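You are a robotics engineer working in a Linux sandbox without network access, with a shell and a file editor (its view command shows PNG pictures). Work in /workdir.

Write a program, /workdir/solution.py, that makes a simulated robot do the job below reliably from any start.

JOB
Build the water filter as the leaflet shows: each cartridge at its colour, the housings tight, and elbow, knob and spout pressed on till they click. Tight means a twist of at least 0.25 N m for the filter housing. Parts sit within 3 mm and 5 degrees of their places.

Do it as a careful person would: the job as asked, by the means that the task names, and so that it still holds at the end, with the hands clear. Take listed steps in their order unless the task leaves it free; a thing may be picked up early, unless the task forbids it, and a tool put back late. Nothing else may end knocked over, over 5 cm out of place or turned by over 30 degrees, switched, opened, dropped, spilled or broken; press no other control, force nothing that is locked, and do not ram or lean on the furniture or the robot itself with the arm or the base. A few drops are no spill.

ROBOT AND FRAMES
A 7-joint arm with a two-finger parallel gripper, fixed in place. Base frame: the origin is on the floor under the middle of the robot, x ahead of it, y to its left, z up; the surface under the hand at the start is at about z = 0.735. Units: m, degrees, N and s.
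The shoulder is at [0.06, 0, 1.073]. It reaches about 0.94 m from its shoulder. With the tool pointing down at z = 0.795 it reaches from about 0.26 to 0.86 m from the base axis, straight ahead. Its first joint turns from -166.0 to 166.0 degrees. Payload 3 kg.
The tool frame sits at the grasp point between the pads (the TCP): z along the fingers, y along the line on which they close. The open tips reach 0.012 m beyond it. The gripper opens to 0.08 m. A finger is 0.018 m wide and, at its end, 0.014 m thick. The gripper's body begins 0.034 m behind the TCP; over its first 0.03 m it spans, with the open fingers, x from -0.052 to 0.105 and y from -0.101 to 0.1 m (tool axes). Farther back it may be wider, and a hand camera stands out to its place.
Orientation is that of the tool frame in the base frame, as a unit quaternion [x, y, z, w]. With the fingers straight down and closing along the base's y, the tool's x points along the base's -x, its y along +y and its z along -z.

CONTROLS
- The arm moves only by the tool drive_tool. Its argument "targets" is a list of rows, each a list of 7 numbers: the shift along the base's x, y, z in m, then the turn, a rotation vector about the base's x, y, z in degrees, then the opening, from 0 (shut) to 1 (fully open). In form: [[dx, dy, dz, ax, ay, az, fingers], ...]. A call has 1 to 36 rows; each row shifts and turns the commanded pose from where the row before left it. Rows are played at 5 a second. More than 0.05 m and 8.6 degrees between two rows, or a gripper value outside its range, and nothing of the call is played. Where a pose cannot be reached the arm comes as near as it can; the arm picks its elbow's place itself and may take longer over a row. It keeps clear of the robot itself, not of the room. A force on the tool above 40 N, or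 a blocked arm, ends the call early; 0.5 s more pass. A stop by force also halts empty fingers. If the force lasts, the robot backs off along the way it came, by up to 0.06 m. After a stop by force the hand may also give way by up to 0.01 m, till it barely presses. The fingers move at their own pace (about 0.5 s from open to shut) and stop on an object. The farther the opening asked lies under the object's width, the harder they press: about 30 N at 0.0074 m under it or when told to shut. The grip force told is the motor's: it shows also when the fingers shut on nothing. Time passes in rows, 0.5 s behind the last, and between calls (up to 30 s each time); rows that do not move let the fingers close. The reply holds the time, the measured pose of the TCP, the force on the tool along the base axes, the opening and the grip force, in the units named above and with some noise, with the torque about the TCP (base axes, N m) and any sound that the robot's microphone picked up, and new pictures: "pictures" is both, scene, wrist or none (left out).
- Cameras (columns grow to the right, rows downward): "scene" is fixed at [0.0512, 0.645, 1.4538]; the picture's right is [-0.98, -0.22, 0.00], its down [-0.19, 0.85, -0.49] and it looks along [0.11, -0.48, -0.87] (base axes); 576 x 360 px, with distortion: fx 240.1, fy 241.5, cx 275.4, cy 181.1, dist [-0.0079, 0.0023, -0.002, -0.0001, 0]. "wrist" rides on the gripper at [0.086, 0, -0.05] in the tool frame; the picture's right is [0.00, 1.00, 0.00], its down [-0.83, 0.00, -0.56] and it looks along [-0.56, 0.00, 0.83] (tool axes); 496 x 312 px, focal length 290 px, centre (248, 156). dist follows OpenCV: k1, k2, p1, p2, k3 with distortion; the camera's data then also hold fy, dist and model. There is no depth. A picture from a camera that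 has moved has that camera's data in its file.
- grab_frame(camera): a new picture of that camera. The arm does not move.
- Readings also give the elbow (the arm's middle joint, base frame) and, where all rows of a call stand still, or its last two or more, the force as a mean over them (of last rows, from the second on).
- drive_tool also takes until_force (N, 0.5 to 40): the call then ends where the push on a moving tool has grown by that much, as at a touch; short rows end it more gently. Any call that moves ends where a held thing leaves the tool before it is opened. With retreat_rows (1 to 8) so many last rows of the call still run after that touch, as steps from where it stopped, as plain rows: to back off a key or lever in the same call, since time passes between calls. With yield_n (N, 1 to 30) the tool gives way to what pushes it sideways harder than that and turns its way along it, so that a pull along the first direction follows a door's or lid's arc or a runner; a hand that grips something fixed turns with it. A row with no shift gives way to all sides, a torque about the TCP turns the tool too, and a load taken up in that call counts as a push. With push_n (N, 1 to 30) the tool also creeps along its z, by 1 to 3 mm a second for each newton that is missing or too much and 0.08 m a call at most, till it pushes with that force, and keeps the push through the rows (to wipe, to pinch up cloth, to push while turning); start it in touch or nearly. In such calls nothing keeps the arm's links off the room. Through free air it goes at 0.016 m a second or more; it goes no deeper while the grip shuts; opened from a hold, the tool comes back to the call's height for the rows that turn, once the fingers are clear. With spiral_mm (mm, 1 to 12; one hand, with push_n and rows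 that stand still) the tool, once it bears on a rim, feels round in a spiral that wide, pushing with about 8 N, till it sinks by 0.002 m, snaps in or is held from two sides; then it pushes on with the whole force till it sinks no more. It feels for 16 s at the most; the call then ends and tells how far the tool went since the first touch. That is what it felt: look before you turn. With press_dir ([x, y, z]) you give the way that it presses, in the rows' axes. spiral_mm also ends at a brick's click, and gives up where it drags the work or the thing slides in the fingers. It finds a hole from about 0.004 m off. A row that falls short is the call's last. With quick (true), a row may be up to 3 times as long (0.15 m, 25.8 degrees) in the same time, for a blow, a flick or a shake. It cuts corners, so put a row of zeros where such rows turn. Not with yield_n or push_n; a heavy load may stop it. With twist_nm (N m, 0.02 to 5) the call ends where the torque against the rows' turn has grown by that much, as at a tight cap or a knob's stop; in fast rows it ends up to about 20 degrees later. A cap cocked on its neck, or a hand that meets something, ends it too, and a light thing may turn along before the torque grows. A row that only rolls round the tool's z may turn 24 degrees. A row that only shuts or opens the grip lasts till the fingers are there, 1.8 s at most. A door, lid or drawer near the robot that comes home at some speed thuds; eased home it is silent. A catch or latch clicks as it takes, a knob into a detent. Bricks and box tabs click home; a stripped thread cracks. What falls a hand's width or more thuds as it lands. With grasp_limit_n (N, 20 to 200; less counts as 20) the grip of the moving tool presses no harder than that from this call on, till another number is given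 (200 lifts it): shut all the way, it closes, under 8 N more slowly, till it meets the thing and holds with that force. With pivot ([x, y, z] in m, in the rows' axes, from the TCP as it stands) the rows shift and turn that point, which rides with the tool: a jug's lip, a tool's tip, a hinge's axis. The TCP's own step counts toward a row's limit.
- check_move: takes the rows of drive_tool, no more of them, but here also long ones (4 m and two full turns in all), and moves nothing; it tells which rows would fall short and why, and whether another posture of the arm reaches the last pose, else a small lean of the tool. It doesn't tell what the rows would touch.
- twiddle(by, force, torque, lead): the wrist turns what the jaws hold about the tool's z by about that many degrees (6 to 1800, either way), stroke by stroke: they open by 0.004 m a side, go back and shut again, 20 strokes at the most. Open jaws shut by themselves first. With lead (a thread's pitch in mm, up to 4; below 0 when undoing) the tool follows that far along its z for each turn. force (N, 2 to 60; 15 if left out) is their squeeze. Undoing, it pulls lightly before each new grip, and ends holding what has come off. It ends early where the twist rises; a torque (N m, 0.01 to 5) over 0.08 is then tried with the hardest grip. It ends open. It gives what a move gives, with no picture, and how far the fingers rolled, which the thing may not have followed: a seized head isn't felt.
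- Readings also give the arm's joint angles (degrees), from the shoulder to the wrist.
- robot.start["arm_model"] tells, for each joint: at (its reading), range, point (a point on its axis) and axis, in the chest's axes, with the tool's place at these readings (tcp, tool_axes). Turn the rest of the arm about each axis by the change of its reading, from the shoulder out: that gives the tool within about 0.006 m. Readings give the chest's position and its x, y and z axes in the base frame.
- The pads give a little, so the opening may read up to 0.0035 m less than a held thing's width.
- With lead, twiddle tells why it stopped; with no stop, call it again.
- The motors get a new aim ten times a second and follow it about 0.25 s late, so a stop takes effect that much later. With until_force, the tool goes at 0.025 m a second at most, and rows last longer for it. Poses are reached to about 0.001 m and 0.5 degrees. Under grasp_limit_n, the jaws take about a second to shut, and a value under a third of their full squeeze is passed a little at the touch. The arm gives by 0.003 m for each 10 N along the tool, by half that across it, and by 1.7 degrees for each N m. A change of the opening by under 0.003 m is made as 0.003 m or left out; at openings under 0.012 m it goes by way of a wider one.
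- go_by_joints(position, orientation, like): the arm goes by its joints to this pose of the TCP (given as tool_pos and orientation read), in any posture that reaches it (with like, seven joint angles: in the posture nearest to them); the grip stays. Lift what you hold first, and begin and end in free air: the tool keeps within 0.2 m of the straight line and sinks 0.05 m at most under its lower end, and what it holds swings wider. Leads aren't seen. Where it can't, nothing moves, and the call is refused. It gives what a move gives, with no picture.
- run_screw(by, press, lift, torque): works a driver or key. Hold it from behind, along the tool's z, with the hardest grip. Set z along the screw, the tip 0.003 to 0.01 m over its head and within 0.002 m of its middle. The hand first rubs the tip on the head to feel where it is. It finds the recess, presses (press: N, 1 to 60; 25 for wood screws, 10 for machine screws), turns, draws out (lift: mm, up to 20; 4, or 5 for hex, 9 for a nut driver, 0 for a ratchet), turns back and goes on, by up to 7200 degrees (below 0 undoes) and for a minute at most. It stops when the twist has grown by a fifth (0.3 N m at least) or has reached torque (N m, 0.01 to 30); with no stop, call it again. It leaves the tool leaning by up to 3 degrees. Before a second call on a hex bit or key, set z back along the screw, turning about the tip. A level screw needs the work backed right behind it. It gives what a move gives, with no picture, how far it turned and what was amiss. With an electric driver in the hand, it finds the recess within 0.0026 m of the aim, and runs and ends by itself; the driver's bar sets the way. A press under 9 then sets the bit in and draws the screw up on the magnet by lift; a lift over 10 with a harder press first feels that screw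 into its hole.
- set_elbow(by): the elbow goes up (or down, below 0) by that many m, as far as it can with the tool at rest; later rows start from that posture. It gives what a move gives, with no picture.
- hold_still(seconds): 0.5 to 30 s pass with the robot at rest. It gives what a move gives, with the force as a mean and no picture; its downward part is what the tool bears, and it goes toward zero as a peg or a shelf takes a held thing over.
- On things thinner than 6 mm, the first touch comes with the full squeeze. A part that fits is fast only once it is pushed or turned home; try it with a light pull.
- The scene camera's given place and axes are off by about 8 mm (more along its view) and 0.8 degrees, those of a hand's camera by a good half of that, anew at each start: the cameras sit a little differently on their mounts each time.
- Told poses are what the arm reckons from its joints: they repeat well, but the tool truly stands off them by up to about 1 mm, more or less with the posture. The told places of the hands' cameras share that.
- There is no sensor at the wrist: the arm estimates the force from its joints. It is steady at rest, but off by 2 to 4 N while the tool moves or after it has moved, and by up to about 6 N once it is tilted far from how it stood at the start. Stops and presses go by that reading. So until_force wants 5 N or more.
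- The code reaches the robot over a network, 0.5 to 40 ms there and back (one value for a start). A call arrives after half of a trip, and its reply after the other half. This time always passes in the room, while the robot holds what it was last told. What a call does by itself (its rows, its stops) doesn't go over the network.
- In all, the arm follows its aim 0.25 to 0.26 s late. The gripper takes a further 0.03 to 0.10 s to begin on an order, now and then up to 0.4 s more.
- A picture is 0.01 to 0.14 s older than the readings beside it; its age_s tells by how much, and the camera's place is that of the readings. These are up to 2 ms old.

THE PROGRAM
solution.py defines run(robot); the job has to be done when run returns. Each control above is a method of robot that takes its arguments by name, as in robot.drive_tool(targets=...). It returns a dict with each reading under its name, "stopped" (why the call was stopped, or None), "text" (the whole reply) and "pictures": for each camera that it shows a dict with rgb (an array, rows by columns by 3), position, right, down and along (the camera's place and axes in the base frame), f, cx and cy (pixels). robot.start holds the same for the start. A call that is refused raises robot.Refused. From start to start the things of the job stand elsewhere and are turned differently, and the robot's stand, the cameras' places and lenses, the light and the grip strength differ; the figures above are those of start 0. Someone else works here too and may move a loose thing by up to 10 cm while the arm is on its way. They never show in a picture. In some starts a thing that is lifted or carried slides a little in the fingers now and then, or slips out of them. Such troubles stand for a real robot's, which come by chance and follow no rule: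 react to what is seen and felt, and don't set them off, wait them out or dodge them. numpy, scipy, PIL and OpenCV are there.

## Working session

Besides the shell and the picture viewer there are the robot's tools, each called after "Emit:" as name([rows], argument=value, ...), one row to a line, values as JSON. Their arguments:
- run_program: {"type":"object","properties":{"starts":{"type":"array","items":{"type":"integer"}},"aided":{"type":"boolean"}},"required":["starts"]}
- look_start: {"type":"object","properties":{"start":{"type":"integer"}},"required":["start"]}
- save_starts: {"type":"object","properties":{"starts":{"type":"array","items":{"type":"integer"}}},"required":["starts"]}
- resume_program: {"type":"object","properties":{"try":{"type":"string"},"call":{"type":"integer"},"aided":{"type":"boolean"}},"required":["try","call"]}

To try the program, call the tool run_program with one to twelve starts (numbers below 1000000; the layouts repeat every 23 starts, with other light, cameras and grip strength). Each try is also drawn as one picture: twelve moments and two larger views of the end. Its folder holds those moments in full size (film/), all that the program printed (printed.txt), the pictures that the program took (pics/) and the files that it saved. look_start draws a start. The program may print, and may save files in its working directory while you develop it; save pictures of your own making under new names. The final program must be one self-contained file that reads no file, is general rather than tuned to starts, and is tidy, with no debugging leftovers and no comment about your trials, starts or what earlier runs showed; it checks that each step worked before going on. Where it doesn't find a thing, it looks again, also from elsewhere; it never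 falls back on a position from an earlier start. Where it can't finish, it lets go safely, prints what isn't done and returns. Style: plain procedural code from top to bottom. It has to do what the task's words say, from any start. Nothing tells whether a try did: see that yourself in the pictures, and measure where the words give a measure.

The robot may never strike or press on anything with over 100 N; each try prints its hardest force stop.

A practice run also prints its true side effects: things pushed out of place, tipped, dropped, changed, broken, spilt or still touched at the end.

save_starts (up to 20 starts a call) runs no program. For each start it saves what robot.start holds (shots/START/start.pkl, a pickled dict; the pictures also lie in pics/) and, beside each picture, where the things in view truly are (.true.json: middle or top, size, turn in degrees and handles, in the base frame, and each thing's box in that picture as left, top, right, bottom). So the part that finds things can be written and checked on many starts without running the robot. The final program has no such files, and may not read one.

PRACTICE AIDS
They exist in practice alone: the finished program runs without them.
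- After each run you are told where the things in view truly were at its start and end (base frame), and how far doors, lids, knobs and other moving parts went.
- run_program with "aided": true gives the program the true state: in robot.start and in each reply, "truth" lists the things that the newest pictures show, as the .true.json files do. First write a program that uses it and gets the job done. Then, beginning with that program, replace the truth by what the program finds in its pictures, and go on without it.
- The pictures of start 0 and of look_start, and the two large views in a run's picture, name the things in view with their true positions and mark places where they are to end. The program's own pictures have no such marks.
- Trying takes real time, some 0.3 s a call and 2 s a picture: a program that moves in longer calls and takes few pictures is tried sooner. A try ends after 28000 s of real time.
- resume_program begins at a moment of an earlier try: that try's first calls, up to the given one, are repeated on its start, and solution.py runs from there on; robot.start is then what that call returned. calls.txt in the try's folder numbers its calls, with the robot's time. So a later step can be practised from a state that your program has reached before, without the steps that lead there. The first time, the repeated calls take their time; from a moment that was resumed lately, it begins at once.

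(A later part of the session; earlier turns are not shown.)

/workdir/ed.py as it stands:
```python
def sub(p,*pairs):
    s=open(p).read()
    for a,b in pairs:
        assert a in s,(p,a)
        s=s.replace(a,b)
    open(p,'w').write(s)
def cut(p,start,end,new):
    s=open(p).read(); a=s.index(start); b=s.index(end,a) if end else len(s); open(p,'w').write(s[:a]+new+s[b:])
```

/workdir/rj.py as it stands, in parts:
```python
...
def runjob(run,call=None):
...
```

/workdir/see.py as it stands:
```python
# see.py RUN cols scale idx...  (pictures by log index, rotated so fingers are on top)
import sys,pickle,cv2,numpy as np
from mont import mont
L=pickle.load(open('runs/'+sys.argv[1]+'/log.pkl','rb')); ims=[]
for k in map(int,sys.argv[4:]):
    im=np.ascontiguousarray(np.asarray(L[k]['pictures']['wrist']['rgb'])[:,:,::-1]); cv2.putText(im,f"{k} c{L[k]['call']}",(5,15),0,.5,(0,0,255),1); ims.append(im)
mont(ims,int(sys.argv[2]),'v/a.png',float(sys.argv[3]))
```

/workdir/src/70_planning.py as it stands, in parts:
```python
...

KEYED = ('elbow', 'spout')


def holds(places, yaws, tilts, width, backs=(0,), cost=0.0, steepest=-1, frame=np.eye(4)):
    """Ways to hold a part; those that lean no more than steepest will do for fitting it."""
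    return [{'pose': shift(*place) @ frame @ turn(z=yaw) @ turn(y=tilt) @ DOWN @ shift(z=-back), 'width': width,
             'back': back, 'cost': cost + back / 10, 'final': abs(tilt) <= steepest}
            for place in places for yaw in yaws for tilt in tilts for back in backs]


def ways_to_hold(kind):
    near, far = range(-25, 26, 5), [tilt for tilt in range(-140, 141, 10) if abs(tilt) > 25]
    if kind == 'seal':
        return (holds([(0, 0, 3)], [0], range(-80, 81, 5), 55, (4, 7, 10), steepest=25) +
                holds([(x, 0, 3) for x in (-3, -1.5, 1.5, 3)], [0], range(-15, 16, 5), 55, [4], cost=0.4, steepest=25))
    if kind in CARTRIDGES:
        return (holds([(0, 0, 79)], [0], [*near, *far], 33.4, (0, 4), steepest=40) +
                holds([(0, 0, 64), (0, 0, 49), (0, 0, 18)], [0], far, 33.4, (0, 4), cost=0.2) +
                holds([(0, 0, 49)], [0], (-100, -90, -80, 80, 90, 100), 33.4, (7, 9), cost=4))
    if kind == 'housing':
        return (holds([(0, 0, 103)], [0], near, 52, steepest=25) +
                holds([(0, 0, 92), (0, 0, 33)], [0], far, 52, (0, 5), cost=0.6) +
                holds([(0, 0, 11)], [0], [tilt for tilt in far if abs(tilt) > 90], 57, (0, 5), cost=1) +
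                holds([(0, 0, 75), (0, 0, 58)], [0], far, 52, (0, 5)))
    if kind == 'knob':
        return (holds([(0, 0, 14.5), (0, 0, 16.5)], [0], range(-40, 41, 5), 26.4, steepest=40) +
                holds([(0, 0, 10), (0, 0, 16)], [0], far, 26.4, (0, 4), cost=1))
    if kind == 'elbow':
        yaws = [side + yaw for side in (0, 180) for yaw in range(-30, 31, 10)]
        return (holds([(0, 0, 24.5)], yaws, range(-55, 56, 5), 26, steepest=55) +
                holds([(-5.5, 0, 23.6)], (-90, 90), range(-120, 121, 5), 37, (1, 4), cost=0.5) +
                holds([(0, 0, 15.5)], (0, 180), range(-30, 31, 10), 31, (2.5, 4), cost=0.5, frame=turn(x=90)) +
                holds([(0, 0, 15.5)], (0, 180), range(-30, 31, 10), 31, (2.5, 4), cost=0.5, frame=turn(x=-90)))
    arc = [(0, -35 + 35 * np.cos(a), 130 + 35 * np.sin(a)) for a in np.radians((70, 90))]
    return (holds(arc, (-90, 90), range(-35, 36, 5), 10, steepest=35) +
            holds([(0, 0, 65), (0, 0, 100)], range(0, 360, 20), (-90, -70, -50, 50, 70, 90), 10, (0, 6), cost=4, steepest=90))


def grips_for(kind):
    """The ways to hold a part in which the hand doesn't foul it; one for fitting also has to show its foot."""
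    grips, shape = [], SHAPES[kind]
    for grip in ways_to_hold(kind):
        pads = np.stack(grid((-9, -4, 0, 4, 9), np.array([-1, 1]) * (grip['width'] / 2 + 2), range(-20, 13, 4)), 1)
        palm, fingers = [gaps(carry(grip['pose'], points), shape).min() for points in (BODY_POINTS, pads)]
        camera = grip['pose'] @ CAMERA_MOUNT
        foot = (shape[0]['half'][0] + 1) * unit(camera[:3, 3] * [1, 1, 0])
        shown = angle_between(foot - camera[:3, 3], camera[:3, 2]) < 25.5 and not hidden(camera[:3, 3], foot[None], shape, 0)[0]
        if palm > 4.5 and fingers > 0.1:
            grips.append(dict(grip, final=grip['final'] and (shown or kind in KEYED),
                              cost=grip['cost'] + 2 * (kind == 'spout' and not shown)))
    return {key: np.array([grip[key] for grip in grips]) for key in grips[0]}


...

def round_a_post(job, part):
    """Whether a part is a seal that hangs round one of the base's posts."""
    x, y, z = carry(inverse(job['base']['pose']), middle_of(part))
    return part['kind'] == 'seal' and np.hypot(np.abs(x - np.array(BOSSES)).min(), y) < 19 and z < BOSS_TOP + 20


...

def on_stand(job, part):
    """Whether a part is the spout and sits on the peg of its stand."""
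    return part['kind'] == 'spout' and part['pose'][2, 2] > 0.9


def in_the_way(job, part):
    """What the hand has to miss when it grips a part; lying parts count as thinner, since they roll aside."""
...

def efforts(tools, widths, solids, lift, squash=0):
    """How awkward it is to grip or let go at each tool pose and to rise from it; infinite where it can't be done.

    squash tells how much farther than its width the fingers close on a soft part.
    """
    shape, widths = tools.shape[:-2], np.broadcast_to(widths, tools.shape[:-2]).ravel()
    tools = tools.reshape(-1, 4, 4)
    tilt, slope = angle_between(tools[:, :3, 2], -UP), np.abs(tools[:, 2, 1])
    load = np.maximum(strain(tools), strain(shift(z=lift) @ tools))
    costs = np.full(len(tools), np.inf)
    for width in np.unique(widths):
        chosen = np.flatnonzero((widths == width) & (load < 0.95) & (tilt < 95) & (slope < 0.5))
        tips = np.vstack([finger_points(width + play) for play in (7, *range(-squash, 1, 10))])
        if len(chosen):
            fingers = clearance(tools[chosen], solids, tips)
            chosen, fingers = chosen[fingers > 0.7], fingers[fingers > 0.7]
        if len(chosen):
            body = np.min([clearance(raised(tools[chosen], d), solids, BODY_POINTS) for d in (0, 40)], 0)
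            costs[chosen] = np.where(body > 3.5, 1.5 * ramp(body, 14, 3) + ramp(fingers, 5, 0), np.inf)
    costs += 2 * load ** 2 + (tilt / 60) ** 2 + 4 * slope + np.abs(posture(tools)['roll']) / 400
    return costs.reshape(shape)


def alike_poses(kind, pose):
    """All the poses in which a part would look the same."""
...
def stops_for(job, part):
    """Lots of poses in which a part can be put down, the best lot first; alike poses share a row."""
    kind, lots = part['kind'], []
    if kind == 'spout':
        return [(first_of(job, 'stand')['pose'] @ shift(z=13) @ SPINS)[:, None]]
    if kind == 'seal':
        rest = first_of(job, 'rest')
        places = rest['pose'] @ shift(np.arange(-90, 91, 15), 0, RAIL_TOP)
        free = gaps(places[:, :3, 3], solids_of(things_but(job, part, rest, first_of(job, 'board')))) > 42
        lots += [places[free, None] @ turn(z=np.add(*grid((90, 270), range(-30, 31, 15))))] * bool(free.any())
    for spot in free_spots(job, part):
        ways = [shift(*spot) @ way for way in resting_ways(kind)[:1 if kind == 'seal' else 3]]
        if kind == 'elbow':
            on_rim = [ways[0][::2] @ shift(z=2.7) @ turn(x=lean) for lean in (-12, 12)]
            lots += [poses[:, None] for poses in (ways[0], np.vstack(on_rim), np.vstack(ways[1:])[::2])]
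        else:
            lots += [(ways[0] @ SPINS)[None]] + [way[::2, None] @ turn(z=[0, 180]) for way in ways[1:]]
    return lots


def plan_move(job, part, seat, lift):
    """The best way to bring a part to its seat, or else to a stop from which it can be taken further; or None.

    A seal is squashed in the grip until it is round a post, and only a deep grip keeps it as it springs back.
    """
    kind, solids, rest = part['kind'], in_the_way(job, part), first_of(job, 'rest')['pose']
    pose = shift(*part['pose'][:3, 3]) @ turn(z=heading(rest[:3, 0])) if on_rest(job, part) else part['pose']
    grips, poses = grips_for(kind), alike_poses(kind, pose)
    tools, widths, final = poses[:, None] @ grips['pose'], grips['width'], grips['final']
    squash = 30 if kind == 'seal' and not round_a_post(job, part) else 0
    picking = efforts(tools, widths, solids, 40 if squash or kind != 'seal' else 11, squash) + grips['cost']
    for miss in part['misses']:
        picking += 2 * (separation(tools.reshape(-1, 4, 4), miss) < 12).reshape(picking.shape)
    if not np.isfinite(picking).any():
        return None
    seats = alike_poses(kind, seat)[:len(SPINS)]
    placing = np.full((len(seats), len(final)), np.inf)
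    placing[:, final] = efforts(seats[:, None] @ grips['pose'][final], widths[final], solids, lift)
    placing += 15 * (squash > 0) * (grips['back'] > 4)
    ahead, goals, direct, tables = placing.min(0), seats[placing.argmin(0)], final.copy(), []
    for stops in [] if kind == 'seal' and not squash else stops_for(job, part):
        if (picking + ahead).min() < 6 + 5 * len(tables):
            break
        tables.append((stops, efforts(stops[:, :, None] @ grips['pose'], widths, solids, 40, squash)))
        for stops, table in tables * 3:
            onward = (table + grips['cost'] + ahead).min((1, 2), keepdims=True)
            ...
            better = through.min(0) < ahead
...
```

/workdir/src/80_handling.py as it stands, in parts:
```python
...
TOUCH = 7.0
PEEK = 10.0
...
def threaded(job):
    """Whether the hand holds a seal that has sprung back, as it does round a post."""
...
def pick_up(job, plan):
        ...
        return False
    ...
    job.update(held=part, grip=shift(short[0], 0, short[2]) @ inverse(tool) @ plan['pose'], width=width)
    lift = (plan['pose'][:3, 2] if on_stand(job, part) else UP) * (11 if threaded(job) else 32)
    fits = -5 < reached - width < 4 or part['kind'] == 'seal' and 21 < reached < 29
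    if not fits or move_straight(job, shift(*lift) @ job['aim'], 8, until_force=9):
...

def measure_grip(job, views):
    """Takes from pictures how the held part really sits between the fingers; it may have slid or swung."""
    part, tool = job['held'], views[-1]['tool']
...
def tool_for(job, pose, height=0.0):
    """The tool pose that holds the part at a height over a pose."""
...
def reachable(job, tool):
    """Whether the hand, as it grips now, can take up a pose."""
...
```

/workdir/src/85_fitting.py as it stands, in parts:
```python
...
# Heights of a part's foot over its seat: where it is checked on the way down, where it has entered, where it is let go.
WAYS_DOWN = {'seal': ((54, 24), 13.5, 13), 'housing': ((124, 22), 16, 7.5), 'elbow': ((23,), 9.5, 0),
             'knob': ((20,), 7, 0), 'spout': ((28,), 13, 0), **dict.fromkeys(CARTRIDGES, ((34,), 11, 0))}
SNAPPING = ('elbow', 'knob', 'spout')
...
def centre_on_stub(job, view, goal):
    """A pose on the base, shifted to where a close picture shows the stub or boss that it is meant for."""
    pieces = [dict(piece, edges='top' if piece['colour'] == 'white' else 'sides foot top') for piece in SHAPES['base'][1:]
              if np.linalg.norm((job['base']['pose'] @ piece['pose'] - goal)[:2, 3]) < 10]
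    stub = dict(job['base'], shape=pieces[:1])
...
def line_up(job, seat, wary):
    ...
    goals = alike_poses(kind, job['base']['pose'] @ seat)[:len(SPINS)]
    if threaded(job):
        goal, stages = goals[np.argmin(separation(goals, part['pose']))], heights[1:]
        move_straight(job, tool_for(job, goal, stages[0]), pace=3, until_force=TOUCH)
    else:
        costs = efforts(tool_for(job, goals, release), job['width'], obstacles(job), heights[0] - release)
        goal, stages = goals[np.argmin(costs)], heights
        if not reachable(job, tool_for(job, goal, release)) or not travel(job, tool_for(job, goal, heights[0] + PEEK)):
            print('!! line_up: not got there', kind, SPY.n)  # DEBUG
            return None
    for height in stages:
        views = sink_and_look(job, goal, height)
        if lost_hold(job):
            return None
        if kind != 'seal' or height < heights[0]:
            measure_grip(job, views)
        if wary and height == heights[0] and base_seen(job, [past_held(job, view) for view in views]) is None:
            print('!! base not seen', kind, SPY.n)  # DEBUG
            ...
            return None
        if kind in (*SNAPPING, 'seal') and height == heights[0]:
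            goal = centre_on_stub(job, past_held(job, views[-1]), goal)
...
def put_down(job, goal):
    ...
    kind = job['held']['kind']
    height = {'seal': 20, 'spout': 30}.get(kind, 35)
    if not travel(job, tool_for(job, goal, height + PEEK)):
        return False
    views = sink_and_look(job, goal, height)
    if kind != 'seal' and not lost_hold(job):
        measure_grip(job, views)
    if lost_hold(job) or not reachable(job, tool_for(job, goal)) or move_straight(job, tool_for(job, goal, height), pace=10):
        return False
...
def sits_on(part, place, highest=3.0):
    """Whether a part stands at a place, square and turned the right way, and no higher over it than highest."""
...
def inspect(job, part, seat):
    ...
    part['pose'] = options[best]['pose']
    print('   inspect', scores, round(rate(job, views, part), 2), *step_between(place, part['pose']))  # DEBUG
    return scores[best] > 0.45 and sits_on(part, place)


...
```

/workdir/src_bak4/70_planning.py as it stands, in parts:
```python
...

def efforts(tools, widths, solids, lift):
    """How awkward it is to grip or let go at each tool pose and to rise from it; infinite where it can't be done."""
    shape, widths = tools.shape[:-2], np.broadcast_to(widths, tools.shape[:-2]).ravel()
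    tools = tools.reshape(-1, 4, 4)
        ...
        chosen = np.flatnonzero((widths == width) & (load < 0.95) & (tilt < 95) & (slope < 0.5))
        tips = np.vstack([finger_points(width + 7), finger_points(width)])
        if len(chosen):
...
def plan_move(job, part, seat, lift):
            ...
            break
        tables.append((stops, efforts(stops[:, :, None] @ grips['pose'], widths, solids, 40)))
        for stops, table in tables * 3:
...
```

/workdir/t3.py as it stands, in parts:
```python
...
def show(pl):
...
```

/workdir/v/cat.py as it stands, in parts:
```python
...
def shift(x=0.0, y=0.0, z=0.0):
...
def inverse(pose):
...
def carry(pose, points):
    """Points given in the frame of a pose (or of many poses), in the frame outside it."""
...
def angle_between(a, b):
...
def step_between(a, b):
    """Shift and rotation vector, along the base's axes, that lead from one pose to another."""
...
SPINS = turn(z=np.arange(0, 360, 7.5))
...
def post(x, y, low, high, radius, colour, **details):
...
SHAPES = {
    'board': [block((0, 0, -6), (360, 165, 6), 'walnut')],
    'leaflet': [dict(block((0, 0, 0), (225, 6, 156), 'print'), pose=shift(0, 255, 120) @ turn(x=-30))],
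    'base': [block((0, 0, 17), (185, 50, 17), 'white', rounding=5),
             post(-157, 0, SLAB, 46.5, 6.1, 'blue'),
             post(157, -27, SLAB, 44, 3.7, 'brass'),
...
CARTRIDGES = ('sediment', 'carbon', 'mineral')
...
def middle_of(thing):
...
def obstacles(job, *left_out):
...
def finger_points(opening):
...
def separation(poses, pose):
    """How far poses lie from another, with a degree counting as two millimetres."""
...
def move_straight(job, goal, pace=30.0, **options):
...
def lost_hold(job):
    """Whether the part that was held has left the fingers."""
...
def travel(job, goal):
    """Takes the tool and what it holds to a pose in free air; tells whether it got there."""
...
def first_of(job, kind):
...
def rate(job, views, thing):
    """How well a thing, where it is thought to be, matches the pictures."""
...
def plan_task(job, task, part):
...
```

```bash
cd /workdir && grep -n "^\[\|inspect\|!!\|find_again" runs/029_start11/out.txt | cut -c1-190 | head -42
```

```text
1:   find_again seal 35 [0.67, 0.83] moved [ 0.33 -0.14  0.59]
2:[31 p15] ('seal', -90.0, 0) at [541. 414. 763.] err [ 0.06 -0.3   0.65] yaw -59.5 cost 1.9 tilt 10 h 4 yaw 0 direct
15:   inspect [0.94 0.94 0.96 0.84 0.72 0.71 0.63 0.6  0.61 0.63 0.75] 0.59 [-0.23 -0.36 -0.3 ] [ 0.49 -0.19  0.  ]
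16:   find_again seal 35 [0.73, 0.9] moved [-0.28 -1.63  0.56]
17:[63 p26] ('seal', 0.0, 0) at [603. 350. 763.] err [-0.28  0.06  0.65] yaw 37.3 cost 1.9 tilt 10 h 4 yaw 0 direct
37:   inspect [0.45 0.48 0.45 0.43 0.43 0.42 0.38 0.45 0.44 0.46 0.41] 0.03 [-0.1   0.51  1.68] [-0.19 -0.1  -0.  ]
38:   find_again seal 35 [0.76, 0.89] moved [-2.24 -0.65  0.36]
39:[108 p40] ('seal', 90.0, 0) at [476. 475. 763.] err [0.28 0.37 0.56] yaw 34.8 cost 3.9 tilt -5 h 4 yaw 0 direct
41:!! pick_up: touched early seal 112 [ 1.92 -0.38  9.22] [0.8, -2.0, 1.9]
42:   find_again seal 35 [0.76, 0.91] moved [1.06 1.2  0.12]
43:[119 p44] ('seal', 90.0, 0) at [477. 477. 763.] err [0.34 0.57 0.68] yaw 34.8 cost 4.4 tilt -10 h 13 yaw 0 direct
45:!! pick_up: touched early seal 123 [-0.22  0.83  2.75] [1.0, 0.1, 0.4]
46:   find_again seal 35 [0.75, 0.91] moved [ 0.11 -0.45  0.05]
47:[130 p48] ('seal', 90.0, 0) at [477. 476. 763.] err [0.45 0.12 0.73] yaw 34.8 cost 4.4 tilt -10 h 13 yaw 0 direct
49:!! pick_up: touched early seal 135 [-0.34  0.77  2.61] [2.5, -1.7, 5.5]
50:   find_again seal 35 [0.77, 0.89] moved [ 0.67  0.29 -0.11]
51:[142 p52] ('seal', 90.0, 0) at [478. 476. 763.] err [0.12 0.41 0.62] yaw 34.8 cost 4.5 tilt 10 h 13 yaw 0 direct
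66:   inspect [0.7  0.71 0.7  0.61 0.54 0.55 0.54 0.81 0.82 0.57 0.53] 0.56 [ 0.2   0.28 10.59] [  18.08  -13.83 -138.99]
67:!! not well seal 172 True
68:   find_again seal 35 [0.63, 0.77] moved [-0.03  0.01 -0.16]
69:[178 p64] ('seal', 90.0, 0) at [758. 416. 795.] err [0.38 0.22 0.68] yaw 64.3 cost 3.5 tilt -10 h 9 yaw 0 direct
72:!! pick_up: bad grip seal 184 61.6 None
73:   find_again seal 35 [0.37, 0.26] moved [-0.09 -2.2  -6.37]
74:[192 p68] ('seal', 90.0, 0) at [758. 414. 788.] err [0.29 0.02 0.31] yaw -82.1 cost 6.1 tilt -10 h 13 yaw 0 direct
94:!! insert failed seal 228
95:!! dropped seal 228
96:   find_again seal 35 [0.42, 0.18] moved [-0.88 -1.73 10.91]
97:[236 p80] ('seal', 90.0, 0) at [759. 417. 795.] err [ 0.17 -0.22  0.2 ] yaw 114.5 cost 7.3 tilt -25 h 12 yaw 0 direct
99:!! pick_up: touched early seal 240 [-0.1  -0.54  3.16] [-0.2, 0.9, 0.4]
100:   find_again seal 35 [0.47, 0.17] moved [ 0.5  -1.4  -0.75]
101:[247 p84] ('seal', 90.0, 0) at [760. 415. 794.] err [-0.33  0.38  0.45] yaw 80.5 cost 3.5 tilt -25 h 8 yaw 0 direct
106:!! insert failed seal 258
107:!! dropped seal 258
108:   find_again seal 35 [0.56, -0.0] moved [-14.71   1.37  12.7 ]
109:[266 p90] ('seal', 90.0, 0) at [744. 417. 797.] err [ 0.17  0.64 -1.01] yaw 32.4 cost 2.5 tilt -10 h 4 yaw 0 direct
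111:!! pick_up: touched early seal 270 [-0.27 -0.15  2.83] [1.2, -0.7, 7.2]
112:   find_again seal 35 [0.69, 0.82] moved [-0.52 -0.17  1.6 ]
113:[277 p94] ('seal', 90.0, 0) at [744. 416. 799.] err [-0.35  0.47  0.59] yaw 33.4 cost 2.3 tilt -10 h 4 yaw 0 direct
119:!! line_up: not got there seal 286
120:!! insert failed seal 286
121:!! dropped seal 286
122:   find_again seal 35 [0.26, 0.12] moved [-5.69  9.05 17.98]
```

```bash
cd /workdir && sed -n 17,37p runs/029_start11/out.txt | cut -c1-150; python3 see.py 029_start11 4 0.8 27 28 29 30 31 32 33 34 35 36 37 38; sed -n 66,82p runs/029_start11/trace.txt | sed -E 's/q\[[^]]*\]//' | cut -c1-150
```

```text
[63 p26] ('seal', 0.0, 0) at [603. 350. 763.] err [-0.28  0.06  0.65] yaw 37.3 cost 1.9 tilt 10 h 4 yaw 0 direct
   still_there 0.94 0.64 [-0.2  -0.08 -0.  ]
   gripped 25.1 34.7
   lower 53.6 [0.47 0.22] [1.2, -2.4, 3.0] 
   base_seen 1.0 [-0.65 -0.18  0.02] [0.   0.   0.04]
   stub 0.4 [-0.86 -0.69  0.  ]
   lower 34.2 [-0.19 -0.39] [0.7, -0.4, 0.2] 
   lower 26.5 [ 0.11 -0.39] [0.0, -0.8, 2.7] stopped in row 3: the force on the tool changed by as much as was asked; the commanded pose now lies on t
   measure_grip 0.61 gain 0.23 [ 1.24  0.21 -2.75] [-3.82  4.25 -0.21] ERR [ 1.  -2.2  4.5] tilt 6/8
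   lower 23.7 [-0.14 -0.94] [-0.1, -1.7, 3.8] stopped in row 3: the force on the tool changed by as much as was asked; the commanded pose now lies on 
   measure_grip 0.56 gain 0.17 [-1.3  1.4  9.8] [-1.8  -2.92 -0.01] ERR [ 2.4 -5.5 -6. ] tilt 4/5
   lower 19.3 [ 0.13 -0.92] [2.5, -0.5, 1.0] stopped in row 5: the force on the tool changed by as much as was asked; the commanded pose now lies on t
   measure_grip 0.42 gain 0.09 [-0.13  0.2   4.27] [ 0.18  0.36 -0.  ] ERR [  2.7  -4.9 -10.6] tilt 0/9
   lower 14.9 [ 0.13 -0.84] [0.5, -1.2, 1.7] stopped in row 5: the force on the tool changed by as much as was asked; the commanded pose now lies on t
   measure_grip 0.44 gain 0.15 [-3.7  -0.55  0.11] [ 1.39 -1.98 -0.02] ERR [ -0.7  -4.6 -11.3] tilt 2/9
   lower 14.4 [-3.05 -0.54] [1.0, -1.0, 2.7] stopped in row 3: the force on the tool changed by as much as was asked; the commanded pose now lies on t
   lower 14.5 [-0.02 -0.4 ] [2.1, -0.3, 1.4] 
   measure_grip 0.36 gain 0.08 [ 0.48 -0.92 -1.34] [1.33 0.98 0.01] ERR [ -0.5  -4.  -10.1] tilt 2/10
   lower 11.9 [0.22 0.88] [0.2, -1.3, 3.2] stopped in row 5: the force on the tool changed by as much as was asked; the commanded pose now lies on the
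   base_seen 0.97 [-0.3   0.96  0.02] [0.   0.   0.04]
   inspect [0.45 0.48 0.45 0.43 0.43 0.42 0.38 0.45 0.44 0.46 0.41] 0.03 [-0.1   0.51  1.68] [-0.19 -0.1  -0.  ]
66 1r d[0. 0. 0.] a[0. 0. 0.] o77 {'pictures': 'wrist'} -> p[604.  348.8 792.9]  f[0.6, -0.9, -0.7] w77.1 g0.1  
67 8r d[ -1.1   0.7 -29.9] a[ 0.1 -0.   0.1] o77 {'until_force': 7.0} -> p[603.3 350.2 764.7]  f[1.9, -3.1, 1.4] w77.1 g0.0 stopped in row 8: the forc
68 1r d[0. 0. 0.] a[0. 0. 0.] o56  -> p[603.3 350.2 764.9]  f[1.5, -3.1, 0.8] w55.9 g0.0  
69 1r d[0. 0. 0.] a[0. 0. 0.] o0  -> p[603.3 350.3 765.2]  f[1.2, -3.4, 1.0] w25.1 g34.7  
70 4r d[ 0.  0. 32.] a[0. 0. 0.] o0 {'until_force': 15} -> p[602.5 349.8 796.3]  f[0.4, 0.3, -1.0] w25.1 g34.9  
71 28r d[ 98.2 133.9  53.8] a[  5.   -9.6 144.7] o0  -> p[701.2 483.5 850.5]  f[1.1, -0.2, 2.9] w25.1 g34.6  
72 1r d[0. 0. 0.] a[0. 0. 0.] o0 {'pictures': 'wrist'} -> p[701.1 483.5 850.6]  f[1.1, -0.2, 2.8] w25.1 g35.0  
73 3r d[ -0.2   0.3 -10.1] a[-0.1  0.2  0.2] o0 {'until_force': 7.0} -> p[701.4 484.1 839.9]  f[1.2, -2.4, 3.0] w25.1 g35.3  
74 1r d[0. 0. 0.] a[0. 0. 0.] o0 {'pictures': 'wrist'} -> p[701.2 484.3 839.9]  f[1.0, -2.2, 2.9] w25.1 g34.4  
75 1r d[-0.2 -0.1  0.2] a[-0.  -0.1 -0.1] o0  -> p[701.2 484.4 839.9]  f[0.8, -2.1, 2.7] w25.1 g34.7  
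76 4r d[ -0.1  -0.2 -19.8] a[-0.1 -0.1  0. ] o0 {'until_force': 7.0} -> p[700.7 483.5 820.5]  f[0.7, -0.4, 0.2] w35.0 g35.8  
77 1r d[0. 0. 0.] a[0. 0. 0.] o0 {'pictures': 'wrist'} -> p[700.4 483.6 820.5]  f[0.8, 0.1, 0.0] w36.9 g35.2  
78 3r d[  0.1   0.2 -10.1] a[0.  0.1 0.1] o0 {'until_force': 7.0} -> p[701.  483.5 812.8]  f[0.0, -0.8, 2.7] w37.6 g34.9 stopped in row 3: the force o
79 1r d[0. 0. 0.] a[0. 0. 0.] o0 {'pictures': 'wrist'} -> p[701.  483.6 812.6]  f[0.8, -0.1, 1.5] w40.3 g35.1  
80 2r d[-0.6 -0.  -5.3] a[3.  4.9 0.5] o0  -> p[700.9 483.4 811.7]  f[-0.5, -1.9, 9.0] w44.8 g35.1  
81 7r d[ -0.2   0.2 -12.2] a[0.1 0.1 0.1] o0 {'until_force': 7.0} -> p[700.2 482.9 807.2]  f[-0.1, -1.7, 3.8] w44.8 g35.1 stopped in row 3: the force 
82 1r d[0. 0. 0.] a[0. 0. 0.] o0 {'pictures': 'wrist'} -> p[700.4 483.  807.2]  f[-0.4, -3.7, 3.2] w44.8 g35.3  
```

View /workdir/v/a.png

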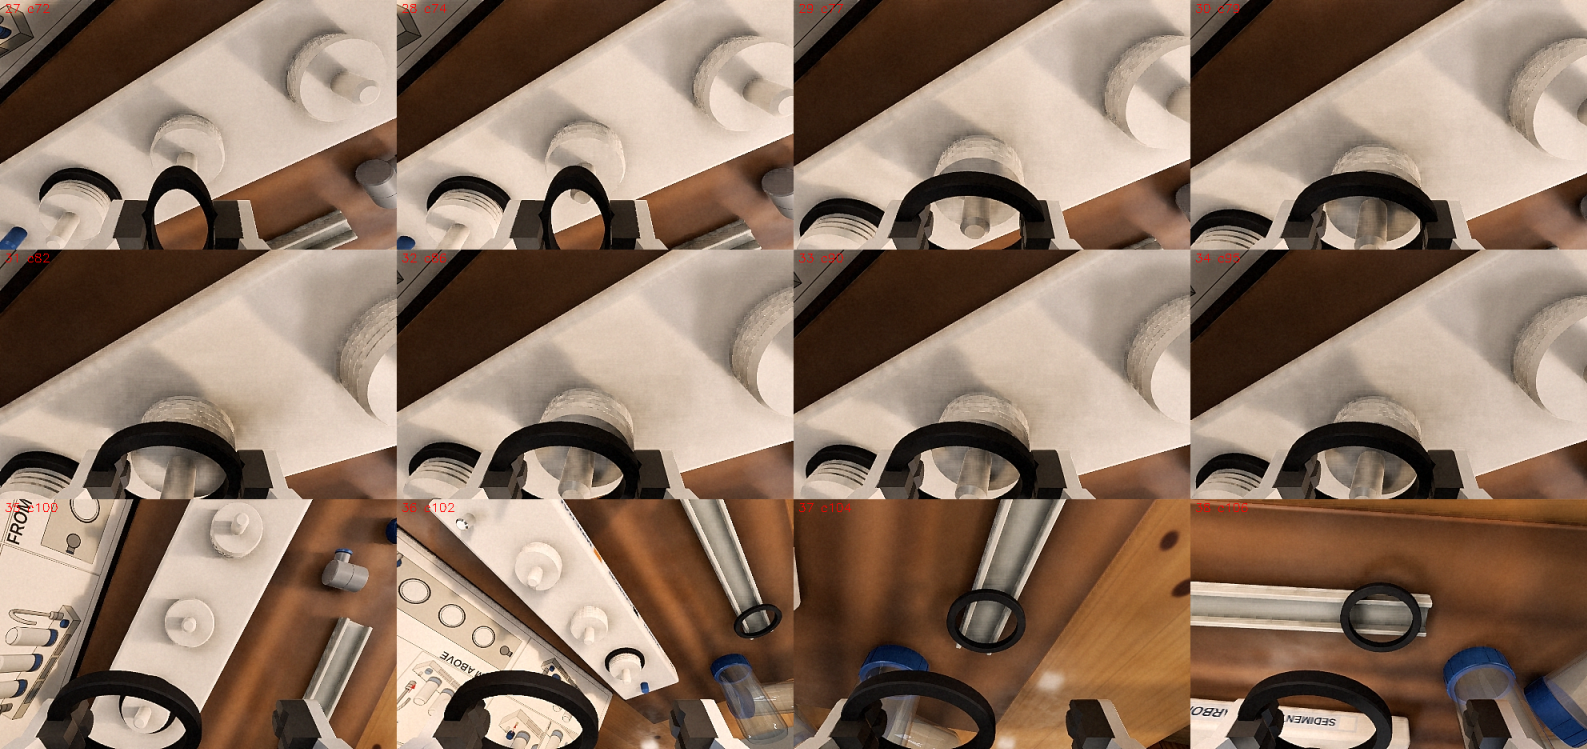

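```bash
cd /workdir && grep -h "inspect" runs/026*/out.txt runs/029*/out.txt | python3 -c "
import sys,re
import numpy as np
R=[]
for l in sys.stdin:
    m=re.match(r'\s*inspect \[([^\]]*)\] (\S+)',l); s=[float(x) for x in m.group(1).split()]; R.append((len(s)>3,max(s),float(m.group(2))))
print('seal',sorted((a[2],a[1]) for a in R if a[0])[:8]); print('other',sorted((a[2],a[1]) for a in R if not a[0])[:8]); print(sorted((a[1],a[2]) for a in R)[:8])"
python3 - <<'EOF'
from ed import *
P='src/70_planning.py'
cut(P,"    if kind == 'seal':\n        return (holds([(0, 0, 3)]","    if kind in CARTRIDGES:","""    if kind == 'seal':
        return (holds([(0, 24.5, 3)], (0, 180), range(-40, 41, 5), WALL, (6, 8, 10), steepest=40) +
                holds([(0, 0, 3)], [0], range(-80, 81, 5), 55, (2, 5, 8, 10), steepest=40))
""")
sub(P,("KEYED = ('elbow', 'spout')\n","KEYED = ('elbow', 'spout')\nWALL = 7.5\n"),
("""'width': width,
             'back': back, 'cost'""","""'width': width,
             'cost'"""),
("""def efforts(tools, widths, solids, lift, squash=0):
    \"\"\"How awkward it is to grip or let go at each tool pose and to rise from it; infinite where it can't be done.

    squash tells how much farther than its width the fingers close on a soft part.
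    \"\"\"
""","""def efforts(tools, widths, solids, lift):
    \"\"\"How awkward it is to grip or let go at each tool pose and to rise from it; infinite where it can't be done.\"\"\"
"""),
("""np.vstack([finger_points(width + play) for play in (7, *range(-squash, 1, 10))])""","""np.vstack([finger_points(width + 7), finger_points(width)])"""),
("""        if palm > 4.5 and fingers > 0.1:
""","""        if palm > 4.5 and (fingers > 0.1 or grip['width'] == WALL):
"""),
("(shown or kind in KEYED)","(shown or kind in (*KEYED, 'seal'))"))
cut(P,"def round_a_post(","def on_stand(","")
cut(P,"    if kind == 'seal':\n        rest = first_of","    for spot in free_spots","")
cut(P,"def plan_move(","    for miss in part['misses']:\n        picking","""def plan_move(job, part, seat, lift):
    \"\"\"The best way to bring a part to its seat, or else to a stop from which it can be taken further; or None.

    A free seal would be squashed by a grip across it, so it is first taken by its wall and hung round its post.
    \"\"\"
    kind, solids = part['kind'], in_the_way(job, part)
    grips, poses, seats = grips_for(kind), alike_poses(kind, part['pose']), alike_poses(kind, seat)[:len(SPINS)]
    tools, widths, final = poses[:, None] @ grips['pose'], grips['width'], grips['final']
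    picking = efforts(tools, widths, solids, 40) + grips['cost']
    hung = kind == 'seal' and np.linalg.norm((middle_of(part) - seat[:3, 3])[:2]) < 21
    if kind == 'seal':
        final = final & ((widths == WALL) != hung)
        seats = seats if hung else seats @ shift(0, 10, 11)
""")
cut(P,"    seats = alike_poses(kind, seat)[:len(SPINS)]\n    placing","        if (picking + ahead)","""    placing = np.full((len(seats), len(final)), np.inf)
    placing[:, final] = efforts(seats[:, None] @ grips['pose'][final], widths[final], solids, lift)
    ahead, goals, direct, tables = placing.min(0), seats[placing.argmin(0)], final & (widths != WALL), []
    for stops in [] if hung else stops_for(job, part):
""")
sub(P,("widths, solids, 40, squash)))","widths, solids, 40)))"))
H='src/80_handling.py'
sub(H,("""    \"\"\"Whether the hand holds a seal that has sprung back, as it does round a post.\"\"\"""","""    \"\"\"Whether the hand grips across a seal that has stayed round, as it does round a post.\"\"\""""),
("fits = -5 < reached - width < 4 or part['kind'] == 'seal' and 21 < reached < 29","fits = max(width - 5, width / 2) < reached < width + 4 or part['kind'] == 'seal' and width > WALL and 21 < reached < 29"),
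("(11 if threaded(job) else 32)","(8 if threaded(job) else 32)"))
F='src/85_fitting.py'
sub(F,("'seal': ((54, 24), 13.5, 13)","'seal': ((23,), 13.5, 12)"),
("""    \"\"\"A pose on the base, shifted to where a close picture shows the stub or boss that it is meant for.\"\"\"
    pieces = [dict(piece, edges='top' if piece['colour'] == 'white' else 'sides foot top') for piece in SHAPES['base'][1:]
""","""    \"\"\"A pose on the base, shifted to where a close picture shows the stub that it is meant for.\"\"\"
    pieces = [dict(piece, edges='sides foot top') for piece in SHAPES['base'][1:]
"""),
("""    if threaded(job):
        goal, stages = goals[np.argmin(separation(goals, part['pose']))], heights[1:]
        move_straight(job, tool_for(job, goal, stages[0]), pace=3, until_force=TOUCH)
    else:
        costs = efforts(tool_for(job, goals, release), job['width'], obstacles(job), heights[0] - release)
        goal, stages = goals[np.argmin(costs)], heights
        if not reachable(job, tool_for(job, goal, release)) or not travel(job, tool_for(job, goal, heights[0] + PEEK)):
            print('!! line_up: not got there', kind, SPY.n)  # DEBUG
            return None
    for height in stages:
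""","""    costs = efforts(tool_for(job, goals, release), job['width'], obstacles(job), heights[0] - release)
    goal = goals[np.argmin(costs + threaded(job) * separation(goals, part['pose']) / 60)]
    if threaded(job):
        move_straight(job, tool_for(job, goal, heights[0]), pace=3)
    elif not reachable(job, tool_for(job, goal, release)) or not travel(job, tool_for(job, goal, heights[0] + PEEK)):
        print('!! line_up: not got there', kind, SPY.n)  # DEBUG
        return None
    for height in heights:
"""),
("""        if kind != 'seal' or height < heights[0]:
            measure_grip(job, views)
""","""        measure_grip(job, views)
"""),
("if kind in (*SNAPPING, 'seal') and height == heights[0]:","if kind in SNAPPING:"),
("""    height = {'seal': 20, 'spout': 30}.get(kind, 35)
""","""    height = {'seal': 20, 'spout': 30}.get(kind, 35)
"""),
("""    if kind != 'seal' and not lost_hold(job):
        measure_grip(job, views)
""","""    if (kind != 'seal' or job['width'] == WALL) and not lost_hold(job):
        measure_grip(job, views)
"""),
("""    print('   inspect', scores, round(rate(job, views, part), 2), *step_between(place, part['pose']))  # DEBUG
    return scores[best] > 0.45 and sits_on(part, place)
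""","""    print('   inspect', scores, round(rate(job, views, part), 2), *step_between(place, part['pose']))  # DEBUG
    return scores[best] > 0.5 and rate(job, views, part) > (0.25 if kind == 'seal' else 0.06) and sits_on(part, place)
"""))
EOF
sed -n '/^def plan_move/,/^def plan_push/p' src/70_planning.py
cat > t3b.py <<'EOF'
from t3 import *
for run in ('029_start11','029_start8','029_start18'):
    V,at=runjob(run); job=at(31)
    for t in [t for t in job['things'] if t['kind']=='seal']:
        for x in (-90,90): print(run,x,show(S.plan_task(job,('seal',x,0),t)))
V,at=runjob('029_start11')
for c in (178,236,266,373,405,438):
    job=at(c); part=S.first_of(job,'seal'); print(c,S.carry(S.inverse(job['base']['pose']),S.middle_of(part)),S.angle_between(part['pose'][:3,2],S.UP).round(),show(S.plan_task(job,('seal',90,0),part)))
EOF
python3 t3b.py
```

```text
seal [(0.03, 0.48), (0.41, 0.76), (0.44, 0.8), (0.44, 0.83), (0.45, 0.79), (0.46, 0.76), (0.47, 0.85), (0.47, 0.88)]
other [(0.01, 0.31), (0.05, 0.89), (0.11, 0.81), (0.11, 0.82), (0.12, 0.63), (0.12, 0.78), (0.14, 0.79), (0.14, 0.83)]
[(0.31, 0.01), (0.48, 0.03), (0.63, 0.12), (0.71, 0.19), (0.74, 0.25), (0.76, 0.28), (0.76, 0.41), (0.76, 0.46)]
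def plan_move(job, part, seat, lift):
    """The best way to bring a part to its seat, or else to a stop from which it can be taken further; or None.

    A free seal would be squashed by a grip across it, so it is first taken by its wall and hung round its post.
    """
    kind, solids = part['kind'], in_the_way(job, part)
    grips, poses, seats = grips_for(kind), alike_poses(kind, part['pose']), alike_poses(kind, seat)[:len(SPINS)]
    tools, widths, final = poses[:, None] @ grips['pose'], grips['width'], grips['final']
    picking = efforts(tools, widths, solids, 40) + grips['cost']
    hung = kind == 'seal' and np.linalg.norm((middle_of(part) - seat[:3, 3])[:2]) < 21
    if kind == 'seal':
        final = final & ((widths == WALL) != hung)
        seats = seats if hung else seats @ shift(0, 10, 11)
    for miss in part['misses']:
        picking += 2 * (separation(tools.reshape(-1, 4, 4), miss) < 12).reshape(picking.shape)
    if not np.isfinite(picking).any():
        return None
    placing = np.full((len(seats), len(final)), np.inf)
    placing[:, final] = efforts(seats[:, None] @ grips['pose'][final], widths[final], solids, lift)
    ahead, goals, direct, tables = placing.min(0), seats[placing.argmin(0)], final & (widths != WALL), []
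    for stops in [] if hung else stops_for(job, part):
        if (picking + ahead).min() < 6 + 5 * len(tables):
            break
        tables.append((stops, efforts(stops[:, :, None] @ grips['pose'], widths, solids, 40)))
        for stops, table in tables * 3:
            onward = (table + grips['cost'] + ahead).min((1, 2), keepdims=True)
            through = (table + onward + 2).reshape(-1, len(final))
            better = through.min(0) < ahead
            ahead[better], direct[better] = through.min(0)[better], False
            goals[better] = stops.reshape(-1, 4, 4)[through.argmin(0)[better]]
    spin, index = np.unravel_index(np.argmin(picking + ahead), picking.shape)
    plan = {'cost': picking[spin, index] + ahead[index], 'part': part, 'pose': poses[spin], 'tool': tools[spin, index],
            'width': widths[index], 'goal': goals[index], 'direct': direct[index]}
    return plan if np.isfinite(plan['cost']) else None


def plan_push(job, part):
029_start11 -90 cost 1.8 tilt 10 g [ 1.74 24.5  12.85] stop [638. 545. 804.] up 1.00
029_start11 90 cost 1.9 tilt 10 g [ 1.74 24.5  12.85] stop [755. 406. 804.] up 1.00
029_start11 -90 cost 1.9 tilt 5 g [ 0.87 24.5  12.96] stop [638. 545. 804.] up 1.00
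029_start11 90 cost 2.0 tilt 15 g [ 2.59 24.5  12.66] stop [753. 407. 804.] up 1.00
029_start11 -90 cost 2.5 tilt 0 g [ 0.  24.5 13. ] stop [639. 544. 804.] up 1.00
029_start11 90 cost 2.8 tilt 0 g [ 0.  24.5 13. ] stop [752. 408. 804.] up 1.00
029_start8 -90 cost 1.7 tilt 15 g [-2.59 24.5  12.66] stop [709. -81. 805.] up 1.00
029_start8 90 cost 1.7 tilt 15 g [-2.59 24.5  12.66] stop [ 704. -259.  805.] up 1.00
029_start8 -90 cost 1.8 tilt 15 g [-2.59 24.5  12.66] stop [709. -81. 805.] up 1.00
029_start8 90 cost 1.8 tilt 15 g [-2.59 24.5  12.66] stop [ 704. -259.  805.] up 1.00
029_start8 -90 cost 2.0 tilt 15 g [-2.59 24.5  12.66] stop [709. -81. 805.] up 1.00
029_start8 90 cost 2.1 tilt 15 g [-2.59 24.5  12.66] stop [ 704. -259.  805.] up 1.00
029_start18 -90 cost 1.7 tilt 10 g [ 1.74 24.5  12.85] stop [670. 395. 805.] up 1.00
029_start18 90 cost 1.8 tilt 10 g [ 1.74 24.5  12.85] stop [574. 542. 805.] up 1.00
029_start18 -90 cost 1.7 tilt 10 g [ 1.74 24.5  12.85] stop [670. 395. 805.] up 1.00
029_start18 90 cost 1.7 tilt 10 g [-1.74 24.5  12.85] stop [584. 533. 805.] up 1.00
029_start18 -90 cost 2.6 tilt 0 g [ 0.  24.5 13. ] stop [678. 378. 805.] up 1.00
029_start18 90 cost 2.6 tilt 0 g [ 0.  24.5 13. ] stop [591. 536. 805.] up 1.00
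178 [88.99 -0.07 47.4 ] 15.0 cost 1.9 tilt 15 g [ 2.07  0.   10.73] direct
236 [89.07  0.89 47.91] 23.0 cost 1.8 tilt -40 g [-5.14  0.    9.13] direct
266 [ 79.56 -10.7   49.7 ] 13.0 cost 1.6 tilt -15 g [-1.29  0.    7.83] direct
373 [101.5   -3.3   49.91] 28.0 cost 3.2 tilt -35 g [-2.87  0.    7.1 ] direct
405 [90.49 -1.93 44.84] 9.0 cost 2.3 tilt -10 g [-1.74  0.   12.85] direct
438 [93.8   6.76 50.23] 28.0 cost 2.1 tilt -40 g [-3.21  0.    6.83] direct
```

```bash
cd /workdir && ls && cat build.sh && wc -l src/*.py
```

```text
__pycache__
a.txt
b.txt
ba.py
build.sh
dbg2.py
dbg3.py
dbg4.py
dbg5.py
dbg_plan.py
ed.py
exp_common.py
geo.py
geo1.py
geo2.py
he.npy
lay.py
lib0.py
mont.py
off.py
ortho.py
pics
rj.py
runs
see.py
seelog.py
shots
showtruth.py
solution.py
src
src_bak1
src_bak2
src_bak3
src_bak4
start0
t1.py
t2.py
t3.py
t3b.py
t_cal.py
t_cmd.py
t_find.py
t_grip.py
t_held.py
t_plan.py
t_shape.py
t_stub.py
v
#!/bin/bash
cd /workdir
case $1 in
 final) cat src/[0-9]*.py | grep -v '# DEBUG' > solution.py;;
 dev) cat src/[0-9]*.py src/dev.py > solution.py;;
 resume) (cat src/[0-9]*.py src/dev.py; echo "RESUME = ('/workdir/runs/$2', $3)") > solution.py;;
 *) cat "$@" src/dev.py > solution.py;;
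esac
python3 -m py_compile solution.py
   73 src/10_frames.py
   85 src/20_parts.py
  118 src/30_arm.py
  154 src/40_motion.py
  199 src/50_pictures.py
  222 src/60_finding.py
  155 src/65_looking.py
  204 src/70_planning.py
  154 src/80_handling.py
  240 src/85_fitting.py
  102 src/90_run.py
   61 src/dev.py
   45 src/exp_seal.py
   31 src/exp_survey.py
 1843 total
```

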